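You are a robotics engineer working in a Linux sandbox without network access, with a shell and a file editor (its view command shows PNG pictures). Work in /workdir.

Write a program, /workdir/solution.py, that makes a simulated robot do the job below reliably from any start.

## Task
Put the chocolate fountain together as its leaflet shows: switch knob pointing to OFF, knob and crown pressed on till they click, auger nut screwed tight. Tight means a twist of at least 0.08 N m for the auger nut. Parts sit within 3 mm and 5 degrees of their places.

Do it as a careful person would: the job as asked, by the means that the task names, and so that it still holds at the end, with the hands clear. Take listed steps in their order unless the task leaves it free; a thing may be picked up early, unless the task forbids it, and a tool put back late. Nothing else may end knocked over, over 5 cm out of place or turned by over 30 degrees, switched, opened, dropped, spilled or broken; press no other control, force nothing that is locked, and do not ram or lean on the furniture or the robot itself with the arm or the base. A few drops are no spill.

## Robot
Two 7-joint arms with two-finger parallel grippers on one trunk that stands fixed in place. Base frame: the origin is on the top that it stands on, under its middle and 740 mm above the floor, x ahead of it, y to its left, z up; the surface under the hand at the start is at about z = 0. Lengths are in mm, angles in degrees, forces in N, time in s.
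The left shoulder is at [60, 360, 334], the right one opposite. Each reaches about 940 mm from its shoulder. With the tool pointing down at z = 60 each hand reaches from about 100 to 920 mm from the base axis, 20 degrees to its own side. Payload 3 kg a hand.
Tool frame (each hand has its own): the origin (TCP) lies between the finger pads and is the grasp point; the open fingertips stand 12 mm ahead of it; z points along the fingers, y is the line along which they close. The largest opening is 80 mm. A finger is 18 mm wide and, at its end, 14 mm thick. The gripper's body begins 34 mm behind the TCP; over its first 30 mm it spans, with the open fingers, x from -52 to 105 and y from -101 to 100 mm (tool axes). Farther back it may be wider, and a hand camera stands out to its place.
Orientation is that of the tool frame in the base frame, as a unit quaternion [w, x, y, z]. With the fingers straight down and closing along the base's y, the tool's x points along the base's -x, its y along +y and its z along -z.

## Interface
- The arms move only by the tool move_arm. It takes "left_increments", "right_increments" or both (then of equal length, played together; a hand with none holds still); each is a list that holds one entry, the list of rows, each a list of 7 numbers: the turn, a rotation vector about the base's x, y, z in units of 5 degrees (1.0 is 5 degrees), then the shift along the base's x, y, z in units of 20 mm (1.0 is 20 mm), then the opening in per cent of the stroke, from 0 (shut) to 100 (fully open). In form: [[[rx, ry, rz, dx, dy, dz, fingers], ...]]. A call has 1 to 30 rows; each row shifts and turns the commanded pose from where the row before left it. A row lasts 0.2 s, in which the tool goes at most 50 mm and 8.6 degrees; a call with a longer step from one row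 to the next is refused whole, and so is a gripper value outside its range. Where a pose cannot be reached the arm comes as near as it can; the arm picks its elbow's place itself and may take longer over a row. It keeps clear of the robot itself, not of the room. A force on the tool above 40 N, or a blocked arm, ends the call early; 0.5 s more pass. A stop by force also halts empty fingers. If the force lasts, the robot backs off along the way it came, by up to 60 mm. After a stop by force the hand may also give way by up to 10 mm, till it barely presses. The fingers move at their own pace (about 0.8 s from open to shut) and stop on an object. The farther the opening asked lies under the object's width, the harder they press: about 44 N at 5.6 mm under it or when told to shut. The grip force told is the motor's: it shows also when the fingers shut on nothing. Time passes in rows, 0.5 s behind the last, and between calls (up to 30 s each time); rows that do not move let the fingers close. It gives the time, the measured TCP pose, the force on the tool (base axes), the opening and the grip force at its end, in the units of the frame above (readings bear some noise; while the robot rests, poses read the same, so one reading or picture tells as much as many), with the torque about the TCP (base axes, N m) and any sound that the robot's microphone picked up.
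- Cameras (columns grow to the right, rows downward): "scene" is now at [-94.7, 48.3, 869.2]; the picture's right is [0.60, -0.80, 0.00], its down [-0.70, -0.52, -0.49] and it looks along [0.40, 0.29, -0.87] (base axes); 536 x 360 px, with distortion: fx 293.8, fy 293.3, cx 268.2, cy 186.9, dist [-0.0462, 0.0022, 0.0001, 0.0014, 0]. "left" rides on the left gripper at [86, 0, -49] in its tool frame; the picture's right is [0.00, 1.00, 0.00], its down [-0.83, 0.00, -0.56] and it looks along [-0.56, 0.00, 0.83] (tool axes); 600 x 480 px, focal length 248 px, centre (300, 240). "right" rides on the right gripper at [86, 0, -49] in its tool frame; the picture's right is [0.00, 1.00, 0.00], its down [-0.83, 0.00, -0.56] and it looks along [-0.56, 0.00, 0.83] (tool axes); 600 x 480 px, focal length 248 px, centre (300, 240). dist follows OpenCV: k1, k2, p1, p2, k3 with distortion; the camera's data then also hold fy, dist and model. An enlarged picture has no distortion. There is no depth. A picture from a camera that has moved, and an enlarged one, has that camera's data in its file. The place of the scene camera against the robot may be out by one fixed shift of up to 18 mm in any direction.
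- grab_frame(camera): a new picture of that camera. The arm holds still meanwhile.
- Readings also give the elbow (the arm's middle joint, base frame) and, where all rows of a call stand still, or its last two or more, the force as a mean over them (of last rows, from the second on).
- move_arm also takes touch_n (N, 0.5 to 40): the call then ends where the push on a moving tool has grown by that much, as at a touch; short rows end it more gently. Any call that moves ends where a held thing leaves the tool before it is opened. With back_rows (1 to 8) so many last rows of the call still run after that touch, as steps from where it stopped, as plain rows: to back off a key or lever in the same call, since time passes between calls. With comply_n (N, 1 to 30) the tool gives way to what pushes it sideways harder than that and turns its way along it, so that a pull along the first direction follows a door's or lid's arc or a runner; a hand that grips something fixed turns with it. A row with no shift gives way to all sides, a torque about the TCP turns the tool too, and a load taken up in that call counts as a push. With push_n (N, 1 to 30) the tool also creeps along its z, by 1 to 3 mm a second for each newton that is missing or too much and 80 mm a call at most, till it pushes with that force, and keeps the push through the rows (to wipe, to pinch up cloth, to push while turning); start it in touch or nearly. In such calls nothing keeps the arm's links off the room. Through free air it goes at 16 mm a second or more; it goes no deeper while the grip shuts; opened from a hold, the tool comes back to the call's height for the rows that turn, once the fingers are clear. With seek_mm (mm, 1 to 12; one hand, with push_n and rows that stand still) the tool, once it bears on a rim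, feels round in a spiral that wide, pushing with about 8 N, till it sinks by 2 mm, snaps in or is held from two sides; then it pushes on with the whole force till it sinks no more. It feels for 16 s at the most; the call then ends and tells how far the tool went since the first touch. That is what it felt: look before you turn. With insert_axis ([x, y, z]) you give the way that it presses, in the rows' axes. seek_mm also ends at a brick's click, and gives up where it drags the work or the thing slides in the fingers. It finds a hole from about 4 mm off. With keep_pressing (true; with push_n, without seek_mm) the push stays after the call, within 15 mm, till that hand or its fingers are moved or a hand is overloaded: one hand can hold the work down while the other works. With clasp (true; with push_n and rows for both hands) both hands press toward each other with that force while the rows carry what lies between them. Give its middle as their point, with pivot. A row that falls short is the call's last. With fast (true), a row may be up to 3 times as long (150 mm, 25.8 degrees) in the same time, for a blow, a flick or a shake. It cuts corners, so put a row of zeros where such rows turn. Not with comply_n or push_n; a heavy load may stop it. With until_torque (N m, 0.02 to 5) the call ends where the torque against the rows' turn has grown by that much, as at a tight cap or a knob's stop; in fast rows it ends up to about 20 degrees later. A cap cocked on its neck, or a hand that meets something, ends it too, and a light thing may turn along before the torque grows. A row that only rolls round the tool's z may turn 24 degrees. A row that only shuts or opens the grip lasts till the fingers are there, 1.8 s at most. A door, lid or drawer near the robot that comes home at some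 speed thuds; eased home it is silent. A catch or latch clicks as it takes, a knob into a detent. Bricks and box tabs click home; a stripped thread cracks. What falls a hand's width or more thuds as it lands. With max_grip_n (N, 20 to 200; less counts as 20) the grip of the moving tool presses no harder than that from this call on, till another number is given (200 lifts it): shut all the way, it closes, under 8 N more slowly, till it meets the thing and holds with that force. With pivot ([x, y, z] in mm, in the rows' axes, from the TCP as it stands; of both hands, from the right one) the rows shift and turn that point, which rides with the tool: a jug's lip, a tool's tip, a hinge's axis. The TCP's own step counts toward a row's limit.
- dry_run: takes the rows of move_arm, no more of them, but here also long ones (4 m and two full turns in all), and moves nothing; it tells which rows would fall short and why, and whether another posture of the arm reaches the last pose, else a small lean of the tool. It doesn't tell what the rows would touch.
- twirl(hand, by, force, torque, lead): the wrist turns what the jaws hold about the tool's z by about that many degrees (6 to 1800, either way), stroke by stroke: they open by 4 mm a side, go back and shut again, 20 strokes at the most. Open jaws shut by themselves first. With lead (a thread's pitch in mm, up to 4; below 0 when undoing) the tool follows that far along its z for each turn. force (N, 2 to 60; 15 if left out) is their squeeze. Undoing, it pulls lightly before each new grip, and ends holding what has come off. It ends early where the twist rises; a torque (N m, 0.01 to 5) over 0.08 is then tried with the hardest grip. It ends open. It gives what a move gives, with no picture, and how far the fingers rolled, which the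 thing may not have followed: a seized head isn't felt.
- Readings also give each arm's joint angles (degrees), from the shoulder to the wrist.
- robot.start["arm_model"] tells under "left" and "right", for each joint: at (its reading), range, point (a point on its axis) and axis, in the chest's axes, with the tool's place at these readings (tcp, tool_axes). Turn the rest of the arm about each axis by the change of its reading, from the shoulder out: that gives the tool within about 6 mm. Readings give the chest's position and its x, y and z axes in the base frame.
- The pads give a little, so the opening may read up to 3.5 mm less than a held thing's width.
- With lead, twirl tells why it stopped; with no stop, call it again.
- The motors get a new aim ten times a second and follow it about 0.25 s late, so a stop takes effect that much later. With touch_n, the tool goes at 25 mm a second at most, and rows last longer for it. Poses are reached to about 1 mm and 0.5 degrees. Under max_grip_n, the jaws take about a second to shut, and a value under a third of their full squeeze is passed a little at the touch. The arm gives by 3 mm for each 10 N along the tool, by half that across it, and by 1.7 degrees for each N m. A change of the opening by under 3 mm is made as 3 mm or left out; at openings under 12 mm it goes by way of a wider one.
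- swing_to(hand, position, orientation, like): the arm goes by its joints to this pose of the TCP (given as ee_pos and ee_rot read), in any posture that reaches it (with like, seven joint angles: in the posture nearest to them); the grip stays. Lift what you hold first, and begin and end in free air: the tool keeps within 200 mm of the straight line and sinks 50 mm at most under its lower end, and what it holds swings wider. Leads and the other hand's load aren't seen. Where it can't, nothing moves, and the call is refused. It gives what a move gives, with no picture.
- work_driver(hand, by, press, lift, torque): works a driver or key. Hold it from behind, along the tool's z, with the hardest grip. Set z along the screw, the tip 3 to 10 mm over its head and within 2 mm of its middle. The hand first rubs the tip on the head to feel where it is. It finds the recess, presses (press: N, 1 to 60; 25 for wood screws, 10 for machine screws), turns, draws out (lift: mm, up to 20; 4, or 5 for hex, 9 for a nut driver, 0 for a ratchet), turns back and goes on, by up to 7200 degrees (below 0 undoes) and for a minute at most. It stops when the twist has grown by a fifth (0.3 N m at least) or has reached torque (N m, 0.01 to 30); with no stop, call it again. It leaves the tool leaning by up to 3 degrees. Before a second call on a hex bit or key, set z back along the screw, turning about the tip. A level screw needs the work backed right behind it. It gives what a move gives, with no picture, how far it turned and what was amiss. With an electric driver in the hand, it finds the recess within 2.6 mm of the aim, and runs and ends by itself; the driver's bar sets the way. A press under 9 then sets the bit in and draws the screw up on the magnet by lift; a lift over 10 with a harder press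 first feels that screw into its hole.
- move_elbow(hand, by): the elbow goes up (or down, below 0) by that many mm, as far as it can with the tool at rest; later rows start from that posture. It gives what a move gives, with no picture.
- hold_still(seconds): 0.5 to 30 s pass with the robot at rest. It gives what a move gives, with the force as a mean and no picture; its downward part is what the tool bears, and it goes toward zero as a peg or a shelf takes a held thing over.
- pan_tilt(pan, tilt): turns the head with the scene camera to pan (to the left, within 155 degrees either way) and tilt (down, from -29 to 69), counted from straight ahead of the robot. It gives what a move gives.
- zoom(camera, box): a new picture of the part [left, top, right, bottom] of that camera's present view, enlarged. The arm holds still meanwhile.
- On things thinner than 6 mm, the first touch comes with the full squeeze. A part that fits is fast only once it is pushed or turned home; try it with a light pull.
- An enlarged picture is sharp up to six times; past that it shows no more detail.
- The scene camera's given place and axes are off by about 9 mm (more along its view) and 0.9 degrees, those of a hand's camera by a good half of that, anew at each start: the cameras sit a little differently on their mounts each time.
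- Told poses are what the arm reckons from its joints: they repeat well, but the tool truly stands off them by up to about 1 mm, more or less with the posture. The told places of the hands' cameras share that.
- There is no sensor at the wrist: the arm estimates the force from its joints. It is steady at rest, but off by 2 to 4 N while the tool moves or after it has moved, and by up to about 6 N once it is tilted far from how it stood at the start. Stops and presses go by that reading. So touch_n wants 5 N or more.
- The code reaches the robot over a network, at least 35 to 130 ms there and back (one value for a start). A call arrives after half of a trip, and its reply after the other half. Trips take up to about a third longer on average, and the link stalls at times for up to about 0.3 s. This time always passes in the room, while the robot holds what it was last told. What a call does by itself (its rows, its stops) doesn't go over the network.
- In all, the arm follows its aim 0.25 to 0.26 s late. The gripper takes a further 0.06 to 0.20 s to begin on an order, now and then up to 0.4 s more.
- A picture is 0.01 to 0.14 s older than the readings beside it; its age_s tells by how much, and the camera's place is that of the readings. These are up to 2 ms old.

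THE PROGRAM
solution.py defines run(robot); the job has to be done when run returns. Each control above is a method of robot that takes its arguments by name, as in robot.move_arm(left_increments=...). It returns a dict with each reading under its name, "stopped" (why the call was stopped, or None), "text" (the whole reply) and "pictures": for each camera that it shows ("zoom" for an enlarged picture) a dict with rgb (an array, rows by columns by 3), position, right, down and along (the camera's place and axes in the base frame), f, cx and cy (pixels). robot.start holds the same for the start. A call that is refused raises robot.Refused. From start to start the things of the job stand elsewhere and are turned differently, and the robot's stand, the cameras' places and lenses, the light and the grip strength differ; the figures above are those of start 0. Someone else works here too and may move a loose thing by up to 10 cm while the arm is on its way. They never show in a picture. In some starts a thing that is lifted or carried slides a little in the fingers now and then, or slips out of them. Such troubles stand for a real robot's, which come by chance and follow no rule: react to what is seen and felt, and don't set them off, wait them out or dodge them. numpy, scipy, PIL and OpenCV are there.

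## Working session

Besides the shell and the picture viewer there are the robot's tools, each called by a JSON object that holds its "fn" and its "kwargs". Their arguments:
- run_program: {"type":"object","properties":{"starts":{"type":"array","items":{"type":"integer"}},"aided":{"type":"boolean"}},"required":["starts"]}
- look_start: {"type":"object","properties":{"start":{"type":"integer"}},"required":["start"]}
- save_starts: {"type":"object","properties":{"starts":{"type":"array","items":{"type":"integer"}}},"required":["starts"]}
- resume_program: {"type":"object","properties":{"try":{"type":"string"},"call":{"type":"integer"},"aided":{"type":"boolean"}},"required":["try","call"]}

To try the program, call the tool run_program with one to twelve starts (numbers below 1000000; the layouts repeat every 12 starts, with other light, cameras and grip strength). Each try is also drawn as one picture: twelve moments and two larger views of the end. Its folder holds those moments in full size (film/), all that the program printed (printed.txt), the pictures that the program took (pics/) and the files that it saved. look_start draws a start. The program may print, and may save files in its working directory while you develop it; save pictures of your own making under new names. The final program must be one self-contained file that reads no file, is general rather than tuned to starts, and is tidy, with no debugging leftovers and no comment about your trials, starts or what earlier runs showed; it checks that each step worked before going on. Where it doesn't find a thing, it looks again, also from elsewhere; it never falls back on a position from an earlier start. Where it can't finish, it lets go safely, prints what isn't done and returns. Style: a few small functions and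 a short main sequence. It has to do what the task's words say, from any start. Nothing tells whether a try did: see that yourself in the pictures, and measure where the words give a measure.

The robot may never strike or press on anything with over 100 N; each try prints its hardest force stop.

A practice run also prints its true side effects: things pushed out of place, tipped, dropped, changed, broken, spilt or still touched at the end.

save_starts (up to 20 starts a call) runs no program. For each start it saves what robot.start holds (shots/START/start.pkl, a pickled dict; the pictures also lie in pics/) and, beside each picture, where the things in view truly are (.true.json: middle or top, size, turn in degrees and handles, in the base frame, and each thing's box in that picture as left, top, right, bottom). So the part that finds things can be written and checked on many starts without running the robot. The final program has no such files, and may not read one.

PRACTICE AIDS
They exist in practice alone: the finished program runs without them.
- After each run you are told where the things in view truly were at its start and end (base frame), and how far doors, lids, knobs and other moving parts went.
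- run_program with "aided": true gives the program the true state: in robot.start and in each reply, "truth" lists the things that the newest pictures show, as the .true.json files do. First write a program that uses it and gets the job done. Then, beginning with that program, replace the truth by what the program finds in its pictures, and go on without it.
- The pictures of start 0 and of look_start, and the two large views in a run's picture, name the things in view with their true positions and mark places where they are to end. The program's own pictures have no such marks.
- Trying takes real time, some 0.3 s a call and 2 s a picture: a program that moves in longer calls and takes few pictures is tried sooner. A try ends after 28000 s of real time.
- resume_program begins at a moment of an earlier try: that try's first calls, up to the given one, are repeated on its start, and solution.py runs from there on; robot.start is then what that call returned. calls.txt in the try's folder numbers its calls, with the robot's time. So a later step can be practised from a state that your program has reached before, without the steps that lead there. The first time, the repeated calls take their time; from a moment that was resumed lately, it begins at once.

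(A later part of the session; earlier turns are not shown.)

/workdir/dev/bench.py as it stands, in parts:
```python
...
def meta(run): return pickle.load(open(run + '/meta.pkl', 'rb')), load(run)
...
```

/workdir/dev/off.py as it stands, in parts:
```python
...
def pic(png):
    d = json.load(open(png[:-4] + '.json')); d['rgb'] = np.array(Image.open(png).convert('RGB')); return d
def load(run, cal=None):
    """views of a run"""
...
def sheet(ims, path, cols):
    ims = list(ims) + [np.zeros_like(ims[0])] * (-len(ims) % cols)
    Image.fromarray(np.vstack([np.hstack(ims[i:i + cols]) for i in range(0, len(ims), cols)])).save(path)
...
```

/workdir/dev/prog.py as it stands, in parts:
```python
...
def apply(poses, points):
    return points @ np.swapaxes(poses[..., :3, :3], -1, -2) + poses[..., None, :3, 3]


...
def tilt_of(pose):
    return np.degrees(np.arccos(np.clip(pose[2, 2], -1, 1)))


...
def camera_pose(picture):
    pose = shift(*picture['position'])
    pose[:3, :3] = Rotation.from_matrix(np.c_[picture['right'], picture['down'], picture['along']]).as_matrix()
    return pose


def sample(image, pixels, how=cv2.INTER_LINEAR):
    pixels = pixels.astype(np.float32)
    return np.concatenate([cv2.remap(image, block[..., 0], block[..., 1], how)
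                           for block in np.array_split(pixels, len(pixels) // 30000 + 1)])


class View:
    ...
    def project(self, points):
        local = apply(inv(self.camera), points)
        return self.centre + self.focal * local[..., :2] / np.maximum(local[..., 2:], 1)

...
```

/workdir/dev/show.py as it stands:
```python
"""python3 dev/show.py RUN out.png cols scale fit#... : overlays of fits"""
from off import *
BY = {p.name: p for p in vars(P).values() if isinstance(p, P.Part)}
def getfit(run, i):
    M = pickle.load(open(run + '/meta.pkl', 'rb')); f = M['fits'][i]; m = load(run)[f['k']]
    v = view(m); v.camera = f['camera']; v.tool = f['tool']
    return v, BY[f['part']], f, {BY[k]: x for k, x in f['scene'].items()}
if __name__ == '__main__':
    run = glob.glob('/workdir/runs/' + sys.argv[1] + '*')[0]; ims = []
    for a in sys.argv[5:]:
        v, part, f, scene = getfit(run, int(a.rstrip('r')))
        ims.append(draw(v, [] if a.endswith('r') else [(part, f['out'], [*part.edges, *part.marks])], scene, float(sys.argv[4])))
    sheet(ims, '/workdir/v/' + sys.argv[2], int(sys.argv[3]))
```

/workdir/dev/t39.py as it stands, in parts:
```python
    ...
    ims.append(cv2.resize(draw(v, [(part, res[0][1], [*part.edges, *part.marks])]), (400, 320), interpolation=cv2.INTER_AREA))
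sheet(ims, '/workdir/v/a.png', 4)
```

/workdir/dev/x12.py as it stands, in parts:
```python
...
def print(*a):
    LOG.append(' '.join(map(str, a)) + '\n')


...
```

{"fn": "run_program", "kwargs": {"starts": [104,105,106,107,108,109,110,111,112,113,114,115], "aided": true}}

```text
start 104: the program ran to its end; ended at 732 s after 423 calls; force stops 0; side effects: none; picture: runs/051_start104/film.png
truly, at the start (base frame, mm): fountain base middle [316.0, 471.0, 40.0], turned -91.0 degrees; steel basin middle [385.0, 690.0, 22.0], turned -65.0 degrees; auger middle [180.0, 654.0, 79.0], turned -81.0 degrees; tower middle [202.0, 754.0, 65.0], turned -71.0 degrees; large tier middle [404.0, 312.0, 13.0], turned -94.0 degrees; medium tier middle [249.0, 327.0, 13.0], turned -90.0 degrees; small tier middle [310.0, 195.0, 12.0], turned -90.0 degrees; switch knob middle [125.0, 226.0, 9.0], turned -22.0 degrees; crown middle [392.0, 152.0, 9.0], turned -55.0 degrees; auger nut middle [204.0, 581.0, 12.0], turned -103.0 degrees; pump leaflet middle [589.0, 140.0, 133.0], turned -90.0 degrees; thumb nut middle [309.0, -76.0, 123.0], turned -90.0 degrees; thumb nut middle [265.0, 1.0, 123.0], turned -90.0 degrees; drying stand middle [180.0, 654.0, 12.0], turned -101.0 degrees; prize wheel leaflet middle [675.0, -186.0, 133.0], turned 0.0 degrees; clamp ring middle [265.0, -39.0, 116.0], turned -90.0 degrees
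truly, at the end (base frame, mm): fountain base middle [325.0, 518.0, 40.0], turned -95.0 degrees; steel basin middle [353.0, 516.0, 74.0], turned -95.0 degrees; auger middle [352.0, 515.0, 133.0], turned -101.0 degrees; tower middle [361.0, 514.0, 120.0], turned -95.0 degrees; large tier middle [353.0, 515.0, 108.0], turned -69.0 degrees; medium tier middle [353.0, 515.0, 135.0], turned -34.0 degrees; small tier middle [353.0, 515.0, 159.0], turned -33.0 degrees; switch knob middle [251.0, 525.0, 35.0], turned -96.0 degrees; crown middle [353.0, 515.0, 185.0], turned 7.0 degrees; auger nut middle [352.0, 515.0, 203.0], turned -172.0 degrees; thumb nut middle [309.0, -76.0, 123.0], turned -90.0 degrees; drying stand middle [180.0, 654.0, 12.0], turned -101.0 degrees; thumb nut middle [221.0, -76.0, 123.0], turned -90.0 degrees; clamp ring middle [265.0, -39.0, 116.0], turned -90.0 degrees; pump housing middle [265.0, -67.0, 97.0], turned -90.0 degrees; lock cap middle [265.0, -50.0, 94.0], turned -90.0 degrees
Trouble: the base is not where it was expected.
t 732.4 calls 423

start 105: the program ran to its end; ended at 680 s after 392 calls; force stops 0; side effects: none; picture: runs/051_start105/film.png
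truly, at the start (base frame, mm): fountain base middle [352.0, 480.0, 40.0], turned -91.0 degrees; steel basin middle [386.0, 692.0, 22.0], turned -68.0 degrees; auger middle [215.0, 649.0, 79.0], turned -76.0 degrees; tower middle [202.0, 794.0, 65.0], turned -52.0 degrees; large tier middle [400.0, 312.0, 13.0], turned -94.0 degrees; medium tier middle [232.0, 315.0, 13.0], turned -77.0 degrees; small tier middle [310.0, 195.0, 12.0], turned -90.0 degrees; switch knob middle [215.0, 218.0, 9.0], turned -48.0 degrees; crown middle [439.0, 192.0, 9.0], turned -95.0 degrees; auger nut middle [154.0, 492.0, 12.0], turned -67.0 degrees; pump leaflet middle [589.0, 140.0, 133.0], turned -90.0 degrees; prize wheel leaflet middle [675.0, -187.0, 133.0], turned 0.0 degrees; drying stand middle [215.0, 649.0, 12.0], turned -96.0 degrees; thumb nut middle [309.0, -76.0, 123.0], turned -90.0 degrees; feeder leaflet middle [791.0, 320.0, 133.0], turned 90.0 degrees; thumb nut middle [265.0, 1.0, 123.0], turned -90.0 degrees
truly, at the end (base frame, mm): fountain base middle [352.0, 480.0, 40.0], turned -91.0 degrees; steel basin middle [379.0, 480.0, 74.0], turned -91.0 degrees; auger middle [379.0, 480.0, 133.0], turned -94.0 degrees; tower middle [388.0, 480.0, 120.0], turned -91.0 degrees; large tier middle [379.0, 480.0, 108.0], turned -92.0 degrees; medium tier middle [380.0, 479.0, 135.0], turned -72.0 degrees; small tier middle [380.0, 479.0, 159.0], turned -25.0 degrees; switch knob middle [277.0, 482.0, 35.0], turned -91.0 degrees; crown middle [380.0, 480.0, 185.0], turned -71.0 degrees; auger nut middle [379.0, 480.0, 203.0], turned -156.0 degrees; thumb nut middle [309.0, -76.0, 123.0], turned -90.0 degrees; drying stand middle [215.0, 649.0, 12.0], turned -96.0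 degrees; thumb nut middle [221.0, -76.0, 123.0], turned -90.0 degrees; clamp ring middle [265.0, -39.0, 116.0], turned -90.0 degrees; pump housing middle [265.0, -67.0, 97.0], turned -90.0 degrees; lock cap middle [265.0, -50.0, 94.0], turned -90.0 degrees
t 680.4 calls 392

start 106: the program ran to its end; ended at 749 s after 389 calls; force stops 0; side effects: none; picture: runs/051_start106/film.png
truly, at the start (base frame, mm): fountain base middle [355.0, 476.0, 40.0], turned -85.0 degrees; steel basin middle [382.0, 703.0, 22.0], turned -72.0 degrees; large tier middle [400.0, 310.0, 13.0], turned -90.0 degrees; medium tier middle [234.0, 307.0, 13.0], turned -102.0 degrees; small tier middle [310.0, 195.0, 12.0], turned -90.0 degrees; switch knob middle [163.0, 190.0, 9.0], turned -35.0 degrees; crown middle [440.0, 188.0, 9.0], turned -73.0 degrees; pump leaflet middle [589.0, 140.0, 133.0], turned -90.0 degrees; fountain leaflet middle [589.0, 570.0, 133.0], turned -90.0 degrees; thumb nut middle [309.0, -76.0, 123.0], turned -90.0 degrees; thumb nut middle [265.0, 1.0, 123.0], turned -90.0 degrees; clamp ring middle [265.0, -39.0, 116.0], turned -90.0 degrees; prize wheel leaflet middle [675.0, -187.0, 133.0], turned 0.0 degrees; pump housing middle [265.0, -67.0, 97.0], turned -90.0 degrees; feeder leaflet middle [791.0, 320.0, 133.0], turned 90.0 degrees; thumb nut middle [221.0, -76.0, 123.0], turned -90.0 degrees
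truly, at the end (base frame, mm): fountain base middle [355.0, 476.0, 40.0], turned -85.0 degrees; steel basin middle [383.0, 479.0, 74.0], turned -85.0 degrees; auger middle [383.0, 479.0, 133.0], turned -87.0 degrees; tower middle [390.0, 480.0, 120.0], turned -85.0 degrees; large tier middle [382.0, 479.0, 108.0], turned -137.0 degrees; medium tier middle [382.0, 479.0, 135.0], turned -71.0 degrees; small tier middle [383.0, 480.0, 159.0], turned -55.0 degrees; switch knob middle [281.0, 470.0, 35.0], turned -85.0 degrees; crown middle [382.0, 479.0, 185.0], turned -68.0 degrees; auger nut middle [383.0, 479.0, 203.0], turned -120.0 degrees; thumb nut middle [309.0, -76.0, 123.0], turned -90.0 degrees; thumb nut middle [221.0, -76.0, 123.0], turned -90.0 degrees; clamp ring middle [265.0, -39.0, 116.0], turned -90.0 degrees; pump housing middle [265.0, -67.0, 97.0], turned -90.0 degrees; drying stand middle [146.0, 596.0, 12.0], turned -66.0 degrees; lock cap middle [265.0, -50.0, 94.0], turned -90.0 degrees
Trouble: the tower is not where it was expected.
t 749.1 calls 389

start 107: the program ran to its end; ended at 748 s after 408 calls; force stops 0; side effects: none; picture: runs/051_start107/film.png
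truly, at the start (base frame, mm): fountain base middle [355.0, 481.0, 40.0], turned -89.0 degrees; steel basin middle [385.0, 690.0, 22.0], turned -65.0 degrees; auger middle [147.0, 621.0, 79.0], turned -42.0 degrees; tower middle [222.0, 766.0, 65.0], turned -42.0 degrees; large tier middle [390.0, 316.0, 13.0], turned -85.0 degrees; medium tier middle [221.0, 333.0, 13.0], turned -98.0 degrees; small tier middle [310.0, 195.0, 12.0], turned -90.0 degrees; switch knob middle [231.0, 196.0, 9.0], turned 4.0 degrees; crown middle [403.0, 138.0, 9.0], turned -91.0 degrees; auger nut middle [174.0, 524.0, 12.0], turned -102.0 degrees; pump leaflet middle [589.0, 140.0, 133.0], turned -90.0 degrees; drying stand middle [147.0, 621.0, 12.0], turned -62.0 degrees; feeder leaflet middle [791.0, 320.0, 133.0], turned 90.0 degrees; prize wheel leaflet middle [675.0, -187.0, 133.0], turned 0.0 degrees; thumb nut middle [309.0, -76.0, 123.0], turned -90.0 degrees; thumb nut middle [265.0, 1.0, 123.0], turned -90.0 degrees
truly, at the end (base frame, mm): fountain base middle [355.0, 481.0, 40.0], turned -89.0 degrees; steel basin middle [383.0, 481.0, 74.0], turned -88.0 degrees; auger middle [383.0, 481.0, 133.0], turned -92.0 degrees; tower middle [391.0, 481.0, 120.0], turned -88.0 degrees; large tier middle [382.0, 481.0, 108.0], turned -46.0 degrees; medium tier middle [383.0, 480.0, 135.0], turned -98.0 degrees; small tier middle [382.0, 480.0, 159.0], turned -32.0 degrees; switch knob middle [281.0, 479.0, 35.0], turned -89.0 degrees; crown middle [382.0, 480.0, 185.0], turned -28.0 degrees; auger nut middle [383.0, 481.0, 203.0], turned 169.0 degrees; thumb nut middle [309.0, -76.0, 123.0], turned -90.0 degrees; thumb nut middle [221.0, -76.0, 123.0], turned -90.0 degrees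; clamp ring middle [265.0, -39.0, 116.0], turned -90.0 degrees; drying stand middle [147.0, 621.0, 12.0], turned -62.0 degrees; pump housing middle [265.0, -67.0, 97.0], turned -90.0 degrees; lock cap middle [265.0, -50.0, 94.0], turned -90.0 degrees
Trouble: the large tier is not where it was expected.
t 747.8 calls 408

start 108: the program ran to its end; ended at 804 s after 414 calls; force stops 0; side effects: none; picture: runs/051_start108/film.png
truly, at the start (base frame, mm): fountain base middle [335.0, 466.0, 40.0], turned -92.0 degrees; steel basin middle [385.0, 690.0, 22.0], turned -65.0 degrees; auger middle [199.0, 650.0, 79.0], turned -86.0 degrees; tower middle [236.0, 808.0, 65.0], turned -31.0 degrees; large tier middle [400.0, 310.0, 13.0], turned -90.0 degrees; medium tier middle [217.0, 311.0, 13.0], turned -100.0 degrees; small tier middle [310.0, 195.0, 12.0], turned -90.0 degrees; switch knob middle [110.0, 253.0, 9.0], turned -20.0 degrees; crown middle [402.0, 175.0, 9.0], turned -70.0 degrees; pump leaflet middle [589.0, 140.0, 133.0], turned -90.0 degrees; fountain leaflet middle [589.0, 570.0, 133.0], turned -90.0 degrees; thumb nut middle [309.0, -76.0, 123.0], turned -90.0 degrees; thumb nut middle [265.0, 1.0, 123.0], turned -90.0 degrees; prize wheel leaflet middle [675.0, -187.0, 133.0], turned 0.0 degrees; clamp ring middle [265.0, -39.0, 116.0], turned -90.0 degrees; pump housing middle [265.0, -67.0, 97.0], turned -90.0 degrees
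truly, at the end (base frame, mm): fountain base middle [335.0, 466.0, 40.0], turned -92.0 degrees; steel basin middle [362.0, 466.0, 74.0], turned -92.0 degrees; auger middle [362.0, 466.0, 133.0], turned -94.0 degrees; tower middle [370.0, 466.0, 120.0], turned -92.0 degrees; large tier middle [362.0, 467.0, 108.0], turned -33.0 degrees; medium tier middle [362.0, 467.0, 135.0], turned -40.0 degrees; small tier middle [363.0, 466.0, 159.0], turned -34.0 degrees; switch knob middle [260.0, 469.0, 35.0], turned -92.0 degrees; crown middle [362.0, 466.0, 185.0], turned -12.0 degrees; auger nut middle [362.0, 466.0, 203.0], turned -147.0 degrees; thumb nut middle [309.0, -76.0, 123.0], turned -90.0 degrees; drying stand middle [199.0, 650.0, 12.0], turned -106.0 degrees; thumb nut middle [221.0, -76.0, 123.0], turned -90.0 degrees; clamp ring middle [265.0, -39.0, 116.0], turned -90.0 degrees; pump housing middle [265.0, -67.0, 97.0], turned -90.0 degrees; lock cap middle [265.0, -50.0, 94.0], turned -90.0 degrees
Trouble: the auger nut is not where it was expected.
t 803.9 calls 414

start 109: the program ran to its end; ended at 695 s after 390 calls; force stops 0; side effects: none; picture: runs/051_start109/film.png
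truly, at the start (base frame, mm): fountain base middle [345.0, 480.0, 40.0], turned -94.0 degrees; steel basin middle [385.0, 690.0, 22.0], turned -65.0 degrees; auger middle [223.0, 688.0, 79.0], turned -52.0 degrees; tower middle [121.0, 655.0, 65.0], turned -57.0 degrees; large tier middle [400.0, 310.0, 13.0], turned -90.0 degrees; medium tier middle [269.0, 330.0, 13.0], turned -95.0 degrees; small tier middle [310.0, 195.0, 12.0], turned -90.0 degrees; switch knob middle [170.0, 248.0, 9.0], turned 8.0 degrees; crown middle [416.0, 200.0, 9.0], turned -81.0 degrees; auger nut middle [185.0, 471.0, 12.0], turned -77.0 degrees; pump leaflet middle [589.0, 140.0, 133.0], turned -90.0 degrees; thumb nut middle [309.0, -76.0, 123.0], turned -90.0 degrees; thumb nut middle [265.0, 1.0, 123.0], turned -90.0 degrees; drying stand middle [223.0, 688.0, 12.0], turned -72.0 degrees; prize wheel leaflet middle [675.0, -187.0, 133.0], turned 0.0 degrees; clamp ring middle [265.0, -39.0, 116.0], turned -90.0 degrees
truly, at the end (base frame, mm): fountain base middle [345.0, 480.0, 40.0], turned -93.0 degrees; steel basin middle [372.0, 479.0, 74.0], turned -93.0 degrees; auger middle [372.0, 479.0, 133.0], turned -93.0 degrees; tower middle [381.0, 478.0, 120.0], turned -93.0 degrees; large tier middle [373.0, 478.0, 108.0], turned -34.0 degrees; medium tier middle [372.0, 478.0, 135.0], turned -37.0 degrees; small tier middle [373.0, 478.0, 159.0], turned -36.0 degrees; switch knob middle [270.0, 485.0, 35.0], turned -94.0 degrees; crown middle [373.0, 478.0, 185.0], turned -24.0 degrees; auger nut middle [372.0, 479.0, 203.0], turned -136.0 degrees; thumb nut middle [309.0, -76.0, 123.0], turned -90.0 degrees; drying stand middle [223.0, 688.0, 12.0], turned -72.0 degrees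; thumb nut middle [221.0, -76.0, 123.0], turned -90.0 degrees; clamp ring middle [265.0, -39.0, 116.0], turned -90.0 degrees; pump housing middle [265.0, -67.0, 97.0], turned -90.0 degrees; coin trap middle [265.0, -50.0, 86.0], turned -90.0 degrees
t 695.2 calls 390

start 110: the program ran to its end; ended at 689 s after 389 calls; force stops 0; side effects: none; picture: runs/051_start110/film.png
truly, at the start (base frame, mm): fountain base middle [357.0, 466.0, 40.0], turned -89.0 degrees; steel basin middle [385.0, 690.0, 22.0], turned -65.0 degrees; auger middle [219.0, 636.0, 79.0], turned -93.0 degrees; tower middle [367.0, 831.0, 65.0], turned -39.0 degrees; large tier middle [400.0, 310.0, 13.0], turned -90.0 degrees; medium tier middle [208.0, 315.0, 13.0], turned -103.0 degrees; small tier middle [310.0, 195.0, 12.0], turned -90.0 degrees; switch knob middle [208.0, 216.0, 9.0], turned -46.0 degrees; crown middle [449.0, 160.0, 9.0], turned -75.0 degrees; auger nut middle [172.0, 499.0, 12.0], turned -71.0 degrees; pump leaflet middle [589.0, 140.0, 133.0], turned -90.0 degrees; drying stand middle [219.0, 636.0, 12.0], turned -113.0 degrees; thumb nut middle [309.0, -76.0, 123.0], turned -90.0 degrees; thumb nut middle [265.0, 1.0, 123.0], turned -90.0 degrees; clamp ring middle [265.0, -39.0, 116.0], turned -90.0 degrees; pump housing middle [265.0, -67.0, 97.0], turned -90.0 degrees
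truly, at the end (base frame, mm): fountain base middle [357.0, 466.0, 40.0], turned -89.0 degrees; steel basin middle [384.0, 467.0, 74.0], turned -89.0 degrees; auger middle [384.0, 466.0, 133.0], turned -90.0 degrees; tower middle [393.0, 467.0, 120.0], turned -90.0 degrees; large tier middle [384.0, 467.0, 108.0], turned -88.0 degrees; medium tier middle [385.0, 467.0, 135.0], turned -106.0 degrees; small tier middle [385.0, 467.0, 159.0], turned -32.0 degrees; switch knob middle [282.0, 465.0, 35.0], turned -89.0 degrees; crown middle [385.0, 467.0, 185.0], turned -79.0 degrees; auger nut middle [384.0, 466.0, 203.0], turned -158.0 degrees; thumb nut middle [309.0, -76.0, 123.0], turned -90.0 degrees; drying stand middle [219.0, 636.0, 12.0], turned -113.0 degrees; thumb nut middle [221.0, -76.0, 123.0], turned -90.0 degrees; clamp ring middle [265.0, -39.0, 116.0], turned -90.0 degrees; pump housing middle [265.0, -67.0, 97.0], turned -90.0 degrees; lock cap middle [265.0, -50.0, 94.0], turned -90.0 degrees
t 689.1 calls 389

start 111: the program ran to its end; ended at 706 s after 395 calls; force stops 0; side effects: none; picture: runs/051_start111/film.png
truly, at the start (base frame, mm): fountain base middle [357.0, 477.0, 40.0], turned -96.0 degrees; steel basin middle [385.0, 690.0, 22.0], turned -65.0 degrees; large tier middle [400.0, 310.0, 13.0], turned -90.0 degrees; medium tier middle [215.0, 317.0, 13.0], turned -82.0 degrees; small tier middle [310.0, 195.0, 12.0], turned -90.0 degrees; switch knob middle [100.0, 240.0, 9.0], turned 0.0 degrees; crown middle [439.0, 185.0, 9.0], turned -76.0 degrees; auger nut middle [189.0, 508.0, 12.0], turned -119.0 degrees; pump leaflet middle [589.0, 140.0, 133.0], turned -90.0 degrees; prize wheel leaflet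 middle [675.0, -187.0, 133.0], turned 0.0 degrees; fountain leaflet middle [589.0, 570.0, 133.0], turned -90.0 degrees; drying stand middle [174.0, 642.0, 12.0], turned -79.0 degrees; thumb nut middle [309.0, -76.0, 123.0], turned -90.0 degrees; feeder leaflet middle [791.0, 320.0, 133.0], turned 90.0 degrees; thumb nut middle [265.0, 1.0, 123.0], turned -90.0 degrees; clamp ring middle [265.0, -39.0, 116.0], turned -90.0 degrees
truly, at the end (base frame, mm): fountain base middle [357.0, 477.0, 40.0], turned -96.0 degrees; steel basin middle [385.0, 474.0, 74.0], turned -94.0 degrees; auger middle [385.0, 474.0, 133.0], turned -98.0 degrees; tower middle [393.0, 474.0, 120.0], turned -93.0 degrees; large tier middle [385.0, 474.0, 108.0], turned -87.0 degrees; medium tier middle [385.0, 474.0, 135.0], turned 4.0 degrees; small tier middle [385.0, 474.0, 159.0], turned -30.0 degrees; switch knob middle [283.0, 485.0, 35.0], turned -96.0 degrees; crown middle [385.0, 474.0, 185.0], turned -52.0 degrees; auger nut middle [385.0, 474.0, 203.0], turned -156.0 degrees; thumb nut middle [309.0, -76.0, 123.0], turned -90.0 degrees; drying stand middle [174.0, 642.0, 12.0], turned -79.0 degrees; thumb nut middle [221.0, -76.0, 123.0], turned -90.0 degrees; clamp ring middle [265.0, -39.0, 116.0], turned -90.0 degrees; pump housing middle [265.0, -67.0, 97.0], turned -90.0 degrees; lock cap middle [265.0, -50.0, 94.0], turned -90.0 degrees
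t 706.3 calls 395

start 112: the program ran to its end; ended at 678 s after 386 calls; force stops 0; side effects: none; picture: runs/051_start112/film.png
truly, at the start (base frame, mm): fountain base middle [350.0, 479.0, 40.0], turned -96.0 degrees; steel basin middle [385.0, 690.0, 22.0], turned -65.0 degrees; auger middle [233.0, 641.0, 79.0], turned -64.0 degrees; tower middle [139.0, 680.0, 65.0], turned -16.0 degrees; large tier middle [400.0, 310.0, 13.0], turned -90.0 degrees; medium tier middle [263.0, 315.0, 13.0], turned -80.0 degrees; small tier middle [310.0, 195.0, 12.0], turned -90.0 degrees; switch knob middle [168.0, 284.0, 9.0], turned -39.0 degrees; crown middle [446.0, 157.0, 9.0], turned -67.0 degrees; auger nut middle [194.0, 561.0, 12.0], turned -106.0 degrees; pump leaflet middle [589.0, 140.0, 133.0], turned -90.0 degrees; prize wheel leaflet middle [675.0, -186.0, 133.0], turned 0.0 degrees; thumb nut middle [309.0, -76.0, 123.0], turned -90.0 degrees; drying stand middle [233.0, 641.0, 12.0], turned -84.0 degrees; thumb nut middle [265.0, 1.0, 123.0], turned -90.0 degrees; clamp ring middle [265.0, -39.0, 116.0], turned -90.0 degrees
truly, at the end (base frame, mm): fountain base middle [351.0, 479.0, 40.0], turned -96.0 degrees; steel basin middle [378.0, 476.0, 74.0], turned -95.0 degrees; auger middle [378.0, 476.0, 133.0], turned -100.0 degrees; tower middle [386.0, 475.0, 120.0], turned -95.0 degrees; large tier middle [377.0, 476.0, 108.0], turned -90.0 degrees; medium tier middle [377.0, 476.0, 135.0], turned -22.0 degrees; small tier middle [378.0, 476.0, 159.0], turned -34.0 degrees; switch knob middle [276.0, 486.0, 35.0], turned -96.0 degrees; crown middle [378.0, 476.0, 185.0], turned -47.0 degrees; auger nut middle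 [378.0, 476.0, 203.0], turned -143.0 degrees; thumb nut middle [309.0, -76.0, 123.0], turned -90.0 degrees; drying stand middle [233.0, 641.0, 12.0], turned -84.0 degrees; thumb nut middle [221.0, -76.0, 123.0], turned -90.0 degrees; clamp ring middle [265.0, -39.0, 116.0], turned -90.0 degrees; pump housing middle [265.0, -67.0, 97.0], turned -90.0 degrees; lock cap middle [265.0, -50.0, 94.0], turned -90.0 degrees
t 677.7 calls 386

start 113: the program ran to its end; ended at 753 s after 422 calls; force stops 0; side effects: none; picture: runs/051_start113/film.png
truly, at the start (base frame, mm): fountain base middle [355.0, 470.0, 40.0], turned -87.0 degrees; steel basin middle [385.0, 690.0, 22.0], turned -65.0 degrees; auger middle [192.0, 628.0, 79.0], turned -78.0 degrees; tower middle [314.0, 837.0, 65.0], turned -58.0 degrees; large tier middle [400.0, 310.0, 13.0], turned -90.0 degrees; medium tier middle [258.0, 304.0, 13.0], turned -85.0 degrees; small tier middle [310.0, 195.0, 12.0], turned -90.0 degrees; switch knob middle [133.0, 256.0, 9.0], turned -13.0 degrees; crown middle [391.0, 209.0, 9.0], turned -82.0 degrees; auger nut middle [190.0, 501.0, 12.0], turned -107.0 degrees; pump leaflet middle [589.0, 140.0, 133.0], turned -90.0 degrees; thumb nut middle [309.0, -76.0, 123.0], turned -90.0 degrees; thumb nut middle [265.0, 1.0, 123.0], turned -90.0 degrees; prize wheel leaflet middle [675.0, -187.0, 133.0], turned 0.0 degrees; drying stand middle [192.0, 628.0, 12.0], turned -98.0 degrees; clamp ring middle [265.0, -39.0, 116.0], turned -90.0 degrees
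truly, at the end (base frame, mm): fountain base middle [355.0, 470.0, 40.0], turned -87.0 degrees; steel basin middle [383.0, 472.0, 74.0], turned 154.0 degrees; auger middle [383.0, 471.0, 133.0], turned -89.0 degrees; tower middle [391.0, 472.0, 120.0], turned -86.0 degrees; large tier middle [383.0, 471.0, 108.0], turned -86.0 degrees; medium tier middle [383.0, 471.0, 135.0], turned -49.0 degrees; small tier middle [383.0, 471.0, 159.0], turned -59.0 degrees; switch knob middle [281.0, 466.0, 35.0], turned -87.0 degrees; crown middle [383.0, 471.0, 185.0], turned -48.0 degrees; auger nut middle [383.0, 471.0, 203.0], turned 170.0 degrees; thumb nut middle [309.0, -76.0, 123.0], turned -90.0 degrees; thumb nut middle [221.0, -76.0, 123.0], turned -90.0 degrees; drying stand middle [192.0, 628.0, 12.0], turned -98.0 degrees; clamp ring middle [265.0, -39.0, 116.0], turned -90.0 degrees; pump housing middle [265.0, -67.0, 97.0], turned -90.0 degrees; lock cap middle [265.0, -50.0, 94.0], turned -90.0 degrees
Trouble: the basin slipped out of the fingers.
t 753.0 calls 422

start 114: the program ran to its end; ended at 690 s after 382 calls; force stops 0; side effects: none; picture: runs/051_start114/film.png
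truly, at the start (base frame, mm): fountain base middle [354.0, 481.0, 40.0], turned -94.0 degrees; steel basin middle [385.0, 690.0, 22.0], turned -65.0 degrees; auger middle [217.0, 645.0, 79.0], turned -66.0 degrees; tower middle [156.0, 745.0, 65.0], turned -5.0 degrees; large tier middle [400.0, 310.0, 13.0], turned -90.0 degrees; medium tier middle [261.0, 298.0, 13.0], turned -89.0 degrees; small tier middle [310.0, 195.0, 12.0], turned -90.0 degrees; switch knob middle [140.0, 257.0, 9.0], turned -24.0 degrees; crown middle [408.0, 202.0, 9.0], turned -92.0 degrees; auger nut middle [171.0, 430.0, 12.0], turned -95.0 degrees; pump leaflet middle [589.0, 140.0, 133.0], turned -90.0 degrees; thumb nut middle [309.0, -76.0, 123.0], turned -90.0 degrees; prize wheel leaflet middle [675.0, -187.0, 133.0], turned 0.0 degrees; thumb nut middle [265.0, 1.0, 123.0], turned -90.0 degrees; drying stand middle [217.0, 645.0, 12.0], turned -86.0 degrees; clamp ring middle [265.0, -39.0, 116.0], turned -90.0 degrees
truly, at the end (base frame, mm): fountain base middle [354.0, 481.0, 40.0], turned -94.0 degrees; steel basin middle [381.0, 479.0, 74.0], turned -93.0 degrees; auger middle [381.0, 479.0, 133.0], turned -98.0 degrees; tower middle [389.0, 478.0, 120.0], turned -93.0 degrees; large tier middle [381.0, 480.0, 108.0], turned -93.0 degrees; medium tier middle [381.0, 479.0, 135.0], turned -93.0 degrees; small tier middle [381.0, 478.0, 159.0], turned -32.0 degrees; switch knob middle [279.0, 486.0, 35.0], turned -93.0 degrees; crown middle [381.0, 479.0, 185.0], turned -67.0 degrees; auger nut middle [381.0, 479.0, 203.0], turned -167.0 degrees; thumb nut middle [309.0, -76.0, 123.0], turned -90.0 degrees; drying stand middle [217.0, 645.0, 12.0], turned -86.0 degrees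; thumb nut middle [221.0, -76.0, 123.0], turned -90.0 degrees; clamp ring middle [265.0, -39.0, 116.0], turned -90.0 degrees; pump housing middle [265.0, -67.0, 97.0], turned -90.0 degrees; lock cap middle [265.0, -50.0, 94.0], turned -90.0 degrees
t 690.4 calls 382

start 115: the program ran to its end; ended at 723 s after 381 calls; force stops 0; side effects: none; picture: runs/051_start115/film.png
truly, at the start (base frame, mm): fountain base middle [338.0, 490.0, 40.0], turned -90.0 degrees; steel basin middle [385.0, 690.0, 22.0], turned -65.0 degrees; auger middle [220.0, 659.0, 79.0], turned -71.0 degrees; tower middle [116.0, 635.0, 65.0], turned -36.0 degrees; large tier middle [386.0, 336.0, 13.0], turned -92.0 degrees; medium tier middle [195.0, 337.0, 13.0], turned -87.0 degrees; small tier middle [301.0, 213.0, 12.0], turned -96.0 degrees; switch knob middle [135.0, 210.0, 9.0], turned -33.0 degrees; crown middle [418.0, 232.0, 9.0], turned -108.0 degrees; auger nut middle [198.0, 523.0, 12.0], turned -85.0 degrees; pump leaflet middle [589.0, 140.0, 133.0], turned -90.0 degrees; thumb nut middle [309.0, -76.0, 123.0], turned -90.0 degrees; thumb nut middle [265.0, 1.0, 123.0], turned -90.0 degrees; clamp ring middle [265.0, -39.0, 116.0], turned -90.0 degrees; pump housing middle [265.0, -67.0, 97.0], turned -90.0 degrees; drying stand middle [220.0, 659.0, 12.0], turned -91.0 degrees
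truly, at the end (base frame, mm): fountain base middle [338.0, 490.0, 40.0], turned -90.0 degrees; steel basin middle [365.0, 489.0, 74.0], turned -89.0 degrees; auger middle [365.0, 490.0, 133.0], turned -93.0 degrees; tower middle [374.0, 489.0, 120.0], turned -89.0 degrees; large tier middle [366.0, 489.0, 108.0], turned -150.0 degrees; medium tier middle [365.0, 489.0, 135.0], turned -50.0 degrees; small tier middle [365.0, 489.0, 159.0], turned -36.0 degrees; switch knob middle [263.0, 490.0, 35.0], turned -90.0 degrees; crown middle [366.0, 489.0, 185.0], turned -77.0 degrees; auger nut middle [365.0, 490.0, 203.0], turned 152.0 degrees; thumb nut middle [309.0, -76.0, 123.0], turned -90.0 degrees; drying stand middle [220.0, 659.0, 12.0], turned -91.0 degrees; thumb nut middle [221.0, -76.0, 123.0], turned -90.0 degrees; clamp ring middle [265.0, -39.0, 116.0], turned -90.0 degrees; pump housing middle [265.0, -67.0, 97.0], turned -90.0 degrees; lock cap middle [265.0, -50.0, 94.0], turned -90.0 degrees
t 723.1 calls 381
```

```bash
cd /workdir; grep -h "align auger \[" runs/051*/log.txt | tr '\n' ' ' | sed 's/   align auger//g'; echo; grep -h "   align" runs/051*/log.txt | awk -F'[][]' '{n=split($2,a,","); c[n]++; if (a[n]>0.5) b++} END {for (k in c) print k, c[k]; print "last>0.5:", b}'; grep -c "since the first touch" runs/051*/log.txt | grep -v ":0"; cd dev; cat > t45.py <<'EOF'
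from show import *
# margins: lowest shares by kind, and verification offsets
res, ver = {}, {}
for run in sorted(sum((glob.glob(f'/workdir/runs/{b}*') for b in sys.argv[1:]), [])):
    if not os.path.exists(run + '/meta.pkl'): continue
    F = pickle.load(open(run + '/meta.pkl', 'rb'))['fits']
    for i, f in enumerate(F):
        r = f['ranges']; held = f['pivot'][2, 2] < 0 and r[3] == 4
        kind = 'held' if held else {10: 'hover', 6: 'seat', 25: 'calib', 3: 'verify'}.get(r[0]) if f['pivot'][2, 2] > 0 else None
        if r[0] == 4 and r[2] == 25: kind = 'verify'
        if kind: res.setdefault((kind, f['part']), []).append((round(float(f['share']), 2), run.split('start')[1] + f'#{i}'))
        if kind == 'verify': ver.setdefault(f['part'], []).append([norm((f['out'] - f['pose'])[:3, 3]), P.tilt_of(f['out'])])
for k, v in sorted(res.items()): print(k, len(v), 'median', np.median([s for s, _ in v]), sorted(v)[:3])
for k, v in ver.items(): print(k, np.mean(v, 0), np.max(v, 0))
EOF
python3 t45.py 051
```

```text
 [0.53, 0.85, 0.75, 0.49]  [0.7, 0.7, 0.27]  [0.75, 0.37, 0.37, 0.77]  [0.23]  [0.58, 0.47, 0.97, 0.75]  [0.44, 0.44, 0.49, 0.83]  [0.51, 0.37, 0.74, 0.63]  [0.21]  [0.15]  [0.18]  [0.29]  [0.4, 0.23] 
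1 49
2 7
3 8
4 44
last>0.5: 19
runs/051_start111/log.txt:1
('calib', 'base') 53 median 0.94 [(0.25, '104#10'), (0.88, '108#10'), (0.89, '104#22')]
('held', 'auger') 24 median 0.88 [(0.77, '113#75'), (0.8, '113#78'), (0.82, '104#77')]
('held', 'auger nut') 24 median 0.93 [(0.86, '112#142'), (0.89, '114#139'), (0.89, '114#142')]
('held', 'basin') 25 median 0.92 [(0.86, '104#62'), (0.86, '105#48'), (0.86, '115#46')]
('held', 'crown') 24 median 0.98 [(0.96, '110#131'), (0.97, '111#131'), (0.97, '114#131')]
('held', 'large tier') 24 median 0.94 [(0.89, '115#91'), (0.91, '107#102'), (0.91, '111#94')]
('held', 'medium tier') 24 median 0.97 [(0.94, '113#119'), (0.95, '107#113'), (0.95, '107#116')]
('held', 'small tier') 24 median 0.98 [(0.9, '107#128'), (0.93, '108#120'), (0.94, '110#117')]
('held', 'switch knob') 24 median 0.98 [(0.95, '108#28'), (0.95, '108#31'), (0.97, '107#28')]
('held', 'tower') 24 median 0.92 [(0.84, '111#77'), (0.87, '107#77'), (0.87, '108#77')]
('hover', 'auger') 24 median 0.84 [(0.72, '105#61'), (0.74, '105#62'), (0.75, '107#60')]
('hover', 'auger nut') 24 median 0.89 [(0.0, '108#137'), (0.76, '108#141'), (0.79, '109#137')]
('hover', 'base') 14 median 0.95 [(0.9, '111#43'), (0.92, '105#45'), (0.94, '104#25')]
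('hover', 'basin') 26 median 0.96 [(0.9, '111#45'), (0.94, '111#44'), (0.94, '115#44')]
('hover', 'crown') 12 median 0.98 [(0.95, '115#127'), (0.96, '111#127'), (0.97, '108#127')]
('hover', 'large tier') 13 median 0.84 [(0.05, '107#90'), (0.82, '107#98'), (0.82, '109#90')]
('hover', 'medium tier') 24 median 0.905 [(0.82, '115#104'), (0.85, '112#104'), (0.86, '104#120')]
('hover', 'small tier') 12 median 0.95 [(0.92, '107#124'), (0.94, '111#116'), (0.94, '115#116')]
('hover', 'switch knob') 49 median 0.93 [(0.85, '115#25'), (0.88, '115#24'), (0.89, '108#27')]
('hover', 'tower') 25 median 0.9 [(0.14, '106#75'), (0.84, '111#75'), (0.85, '111#76')]
('seat', 'auger') 12 median 0.9 [(0.71, '105#143'), (0.85, '114#141'), (0.87, '107#149')]
('seat', 'basin') 12 median 0.99 [(0.96, '109#79'), (0.98, '106#88'), (0.98, '107#79')]
('seat', 'drive') 12 median 0.915 [(0.85, '105#65'), (0.86, '107#63'), (0.86, '109#63')]
('seat', 'switch shaft') 12 median 0.94 [(0.88, '107#30'), (0.89, '114#30'), (0.91, '106#30')]
('seat', 'tower') 48 median 0.94 [(0.81, '109#93'), (0.83, '107#101'), (0.86, '111#93')]
('verify', 'auger') 12 median 0.85 [(0.8, '107#66'), (0.8, '111#66'), (0.82, '109#66')]
('verify', 'auger nut') 12 median 0.92 [(0.87, '108#148'), (0.89, '105#146'), (0.89, '106#152')]
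('verify', 'basin') 12 median 0.97 [(0.93, '110#50'), (0.95, '107#50'), (0.95, '111#50')]
('verify', 'crown') 12 median 0.96 [(0.91, '110#133'), (0.93, '104#149'), (0.93, '111#133')]
('verify', 'large tier') 12 median 0.935 [(0.87, '111#96'), (0.91, '108#96'), (0.92, '112#96')]
('verify', 'medium tier') 12 median 0.905 [(0.82, '111#110'), (0.82, '113#124'), (0.83, '115#110')]
('verify', 'small tier') 12 median 0.925 [(0.85, '115#122'), (0.86, '113#136'), (0.87, '110#122')]
('verify', 'switch knob') 13 median 0.95 [(0.9, '104#49'), (0.91, '112#33'), (0.91, '114#33')]
('verify', 'tower') 12 median 0.95 [(0.92, '115#82'), (0.94, '104#98'), (0.94, '109#82')]
switch knob [0.94 1.32] [2.15 3.06]
basin [0.5  0.14] [0.71 0.25]
auger [0.6 0.2] [1.1  0.34]
tower [0.67 0.13] [1.03 0.19]
large tier [0.95 0.66] [1.73 1.01]
medium tier [0.76 0.8 ] [1.25 1.1 ]
small tier [0.55 0.38] [1.05 0.56]
crown [0.6  0.22] [1.23 0.45]
auger nut [0.78 0.27] [1.69 0.5 ]
```

```bash
cd /workdir; for r in runs/051* runs/050*; do grep -B2 "TRUE switch knob.*35.0" $r/log.txt | grep "fit#\|TRUE" | sed 's/.*switch knob//' | cut -c1-120 | tail -2 | tr '\n' ' '; echo; done; grep -h "TRUE .*tilt [1-9]" runs/051*/log.txt runs/050*/log.txt | head
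```

```text
 at [251.38 524.86  26.53] yaw 173.8 tilt 0.5 moved [ 0.3  -0.11  0.53] [ 0.26 -0.48  0.12] share 0.90 (0.6s)  [251.0, 525.0, 35.0] [26.0, 43.0] yaw -96.0 tilt 0 
 at [277.72 481.21  25.86] yaw 179.6 tilt 0.9 moved [ 0.5  -0.25 -0.14] [0.88 0.35 0.4 ] share 0.92 (0.6s)  [277.0, 482.0, 35.0] [26.0, 43.0] yaw -91.0 tilt 0 
 at [282.51 468.92  25.16] yaw -174.7 tilt 2.5 moved [ 1.32  0.03 -0.84] [ 0.11 -2.49  0.09] share 0.97 (0.3s)  [281.0, 470.0, 35.0] [26.0, 43.0] yaw -85.0 tilt 0 
 at [280.49 478.65  26.41] yaw -178.7 tilt 0.7 moved [0.15 0.06 0.41] [ 0.62 -0.29 -0.23] share 0.96 (0.1s)  [281.0, 479.0, 35.0] [26.0, 43.0] yaw -89.0 tilt 0 
 at [260.74 469.7   26.24] yaw 177.9 tilt 1.1 moved [ 0.37 -0.21  0.24] [-0.84 -0.68  0.17] share 0.93 (0.5s)  [260.0, 469.0, 35.0] [26.0, 43.0] yaw -92.0 tilt 0 
 at [270.84 484.42  25.92] yaw 176.3 tilt 0.5 moved [ 0.16 -0.07 -0.08] [-0.28 -0.41  0.07] share 0.96 (0.4s)  [270.0, 485.0, 35.0] [26.0, 43.0] yaw -94.0 tilt 0 
 at [281.52 465.47  26.49] yaw -178.9 tilt 0.6 moved [-0.08  0.22  0.49] [ 0.33 -0.45 -0.07] share 0.92 (0.2s)  [282.0, 465.0, 35.0] [26.0, 43.0] yaw -89.0 tilt 0 
 at [283.29 485.22  26.04] yaw 174.4 tilt 0.5 moved [0.51 0.07 0.04] [-0.03 -0.48 -0.06] share 0.97 (0.5s)  [283.0, 485.0, 35.0] [26.0, 43.0] yaw -96.0 tilt 0 
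 at [275.59 485.54  26.65] yaw 174.5 tilt 0.5 moved [0.06 0.21 0.65] [-0.4  -0.28 -0.22] share 0.91 (0.2s)  [276.0, 486.0, 35.0] [26.0, 43.0] yaw -96.0 tilt 0 
 at [281.32 467.27  24.52] yaw -176.3 tilt 2.7 moved [ 1.36  0.68 -1.48] [ 0.53 -2.68 -0.21] share 0.96 (0.2s)  [281.0, 466.0, 35.0] [26.0, 43.0] yaw -87.0 tilt 0 
 at [280.4  485.01  26.11] yaw 177.1 tilt 0.5 moved [0.41 0.01 0.11] [-0.44 -0.32  0.38] share 0.91 (0.4s)  [279.0, 486.0, 35.0] [26.0, 43.0] yaw -93.0 tilt 0 
 at [264.92 489.77  24.58] yaw 179.9 tilt 3.0 moved [ 1.59 -0.27 -1.42] [-0.56 -2.94 -0.12] share 0.95 (0.2s)  [263.0, 490.0, 35.0] [26.0, 43.0] yaw -90.0 tilt 0 
 at [276.95 486.79  24.76] yaw 174.1 tilt 1.7 moved [ 0.66 -0.03 -1.19] [ 0.27 -1.64  0.12] share 0.96 (0.2s)  [277.0, 486.0, 35.0] [26.0, 43.0] yaw -96.0 tilt 0 
 at [280.02 465.93  25.64] yaw -177.5 tilt 0.7 moved [ 0.19 -0.01 -0.29] [-0.55 -0.4  -0.27] share 0.98 (0.4s)  [281.0, 467.0, 35.0] [26.0, 43.0] yaw -87.0 tilt 0 
 at [278.32 486.76  26.45] yaw 176.9 tilt 0.9 moved [0.06 0.23 0.41] [ 0.82 -0.47 -0.09] share 0.93 (0.2s)  [279.0, 486.0, 35.0] [26.0, 43.0] yaw -93.0 tilt 0 
 at [263.73 488.44  26.37] yaw -179.6 tilt 0.4 moved [0.39 0.03 0.52] [-0.1  -0.34 -0.33] share 0.92 (0.7s)  [263.0, 490.0, 35.0] [26.0, 43.0] yaw -90.0 tilt 0 
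 at [268.59 478.65  24.82] yaw -178.4 tilt 2.4 moved [ 1.23  0.07 -1.2 ] [ 0.11 -2.4   0.05] share 0.97 (0.1s)  [268.0, 479.0, 35.0] [26.0, 43.0] yaw -89.0 tilt 0 
 at [276.32 480.34  26.41] yaw 179.0 tilt 0.7 moved [ 0.07 -0.28  0.19] [-0.45 -0.54 -0.22] share 0.96 (0.2s)  [277.0, 482.0, 35.0] [26.0, 43.0] yaw -91.0 tilt 0 
 at [248.4  506.22  25.11] yaw -168.9 tilt 2.7 moved [ 1.44  0.82 -1.07] [ 1.66 -2.15 -0.12] share 0.95 (0.2s)  [248.0, 505.0, 35.0] [26.0, 43.0] yaw -79.0 tilt 0 
 at [280.83 480.02  26.25] yaw -178.5 tilt 0.6 moved [-0.05  0.43  0.34] [ 0.3  -0.53  0.11] share 0.96 (0.2s)  [281.0, 479.0, 35.0] [26.0, 43.0] yaw -88.0 tilt 0 
 at [260.05 468.19  26.22] yaw 177.9 tilt 0.8 moved [0.21 0.23 0.23] [-0.26 -0.72 -0.44] share 0.93 (0.9s)  [260.0, 469.0, 35.0] [26.0, 43.0] yaw -92.0 tilt 0 
 at [269.03 484.92  25.55] yaw 177.2 tilt 0.9 moved [ 0.86 -0.23 -0.6 ] [-0.33 -0.86  0.18] share 0.93 (0.2s)  [270.0, 485.0, 35.0] [26.0, 43.0] yaw -93.0 tilt 0 
 at [282.12 465.03  26.14] yaw -180.0 tilt 0.6 moved [0.01 0.32 0.16] [ 0.28 -0.48  0.2 ] share 0.93 (0.7s)  [282.0, 466.0, 35.0] [26.0, 43.0] yaw -89.0 tilt 0 
 at [298.75 529.89  24.55] yaw 177.1 tilt 1.1 moved [ 0.7   0.12 -1.21] [ 0.16 -1.1  -0.33] share 0.96 (0.7s)  [298.0, 529.0, 35.0] [26.0, 43.0] yaw -94.0 tilt 0 
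TRUE crown [436.0, 275.0, 9.0] [0.0, 18.0] yaw 71.0 tilt 180
TRUE crown [436.0, 275.0, 9.0] [0.0, 18.0] yaw 71.0 tilt 180
TRUE crown [436.0, 275.0, 9.0] [0.0, 18.0] yaw 71.0 tilt 180
TRUE crown [291.0, 711.0, 9.0] [0.0, 19.0] yaw 83.0 tilt 179
TRUE crown [291.0, 711.0, 9.0] [0.0, 19.0] yaw 83.0 tilt 179
TRUE crown [291.0, 711.0, 9.0] [0.0, 19.0] yaw 83.0 tilt 179
```

```bash
cd /workdir/dev; cat > t46.py <<'EOF'
from show import *
ims, leaf = [], []
for run in sorted(glob.glob('/workdir/runs/051*'), key=lambda r: int(r.split('start')[1]) % 12):
    F = pickle.load(open(run + '/meta.pkl', 'rb'))['fits']
    i = [i for i, f in enumerate(F) if f['part'] == 'base' and f['ranges'][0] == 10][-1]
    v, part, f, scene = getfit(run, i)
    gx, gy = np.meshgrid(np.linspace(-50, 50, 300), np.linspace(70, 140, 210))
    pts = P.apply(f['out'], np.dstack([gy, gx, 0 * gx + 26]).reshape(-1, 3))
    im = P.sample(pic(v.file)['rgb'], v.project(pts).reshape(210, 300, 2))
    cv2.putText(im, str(int(run.split('start')[1]) % 12), (5, 20), 0, 0.7, (255, 255, 0), 2); ims.append(im)
sheet(ims, '/workdir/v/a.png', 4)
EOF
python3 t46.py
```

```text
(no output)
```

View /workdir/v/a.png

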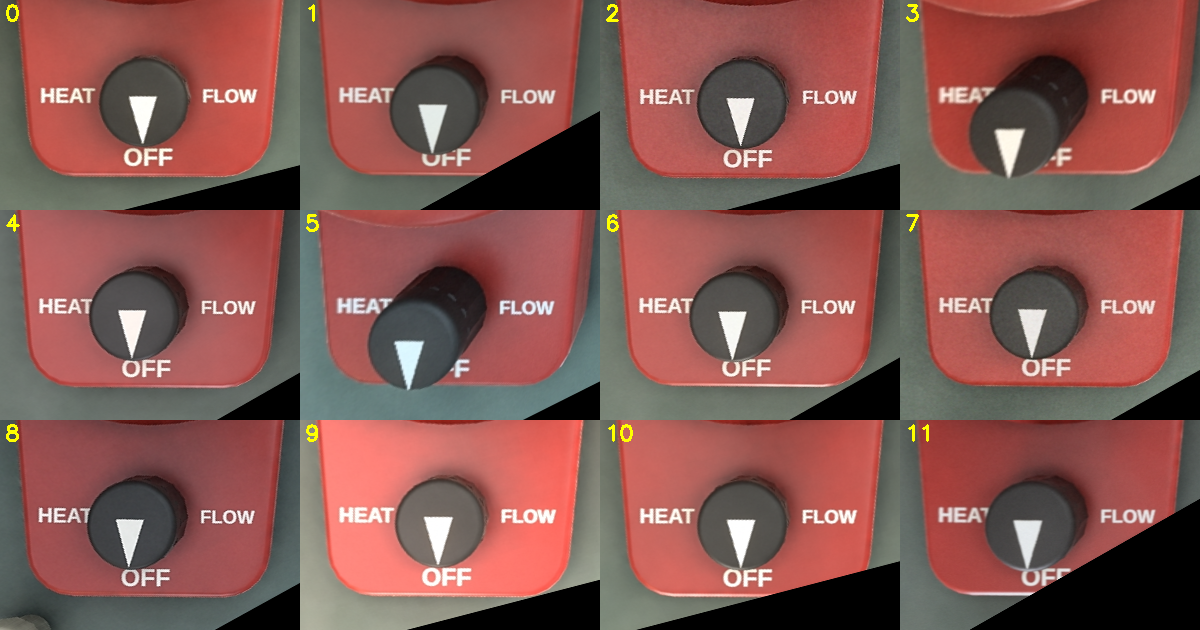

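```bash
cd /workdir/dev; cat > t47.py <<'EOF'
from show import *
ims = []
for run in sorted(glob.glob('/workdir/runs/051*'), key=lambda r: int(r.split('start')[1]) % 12):
    d = pic(run + '/pics/000_scene.png'); C = P.camera_pose(d)
    gy, gs = np.meshgrid(np.linspace(780, 360, 300), np.linspace(340, 0, 240))
    pts = np.dstack([492 + gs * np.cos(np.radians(54)), gy, gs * np.sin(np.radians(54))]).reshape(-1, 3)
    K = np.array([[d['f'], 0, d['cx']], [0, d.get('fy', d['f']), d['cy']], [0, 0, 1]])
    px = cv2.projectPoints(P.apply(inv(C), pts), np.zeros(3), np.zeros(3), K, np.array(d.get('dist', [0] * 5), float))[0].reshape(240, 300, 2)
    ims.append(P.sample(d['rgb'], px, cv2.INTER_CUBIC))
sheet(ims, '/workdir/v/a.png', 4)
EOF
python3 t47.py
```

```text
(no output)
```

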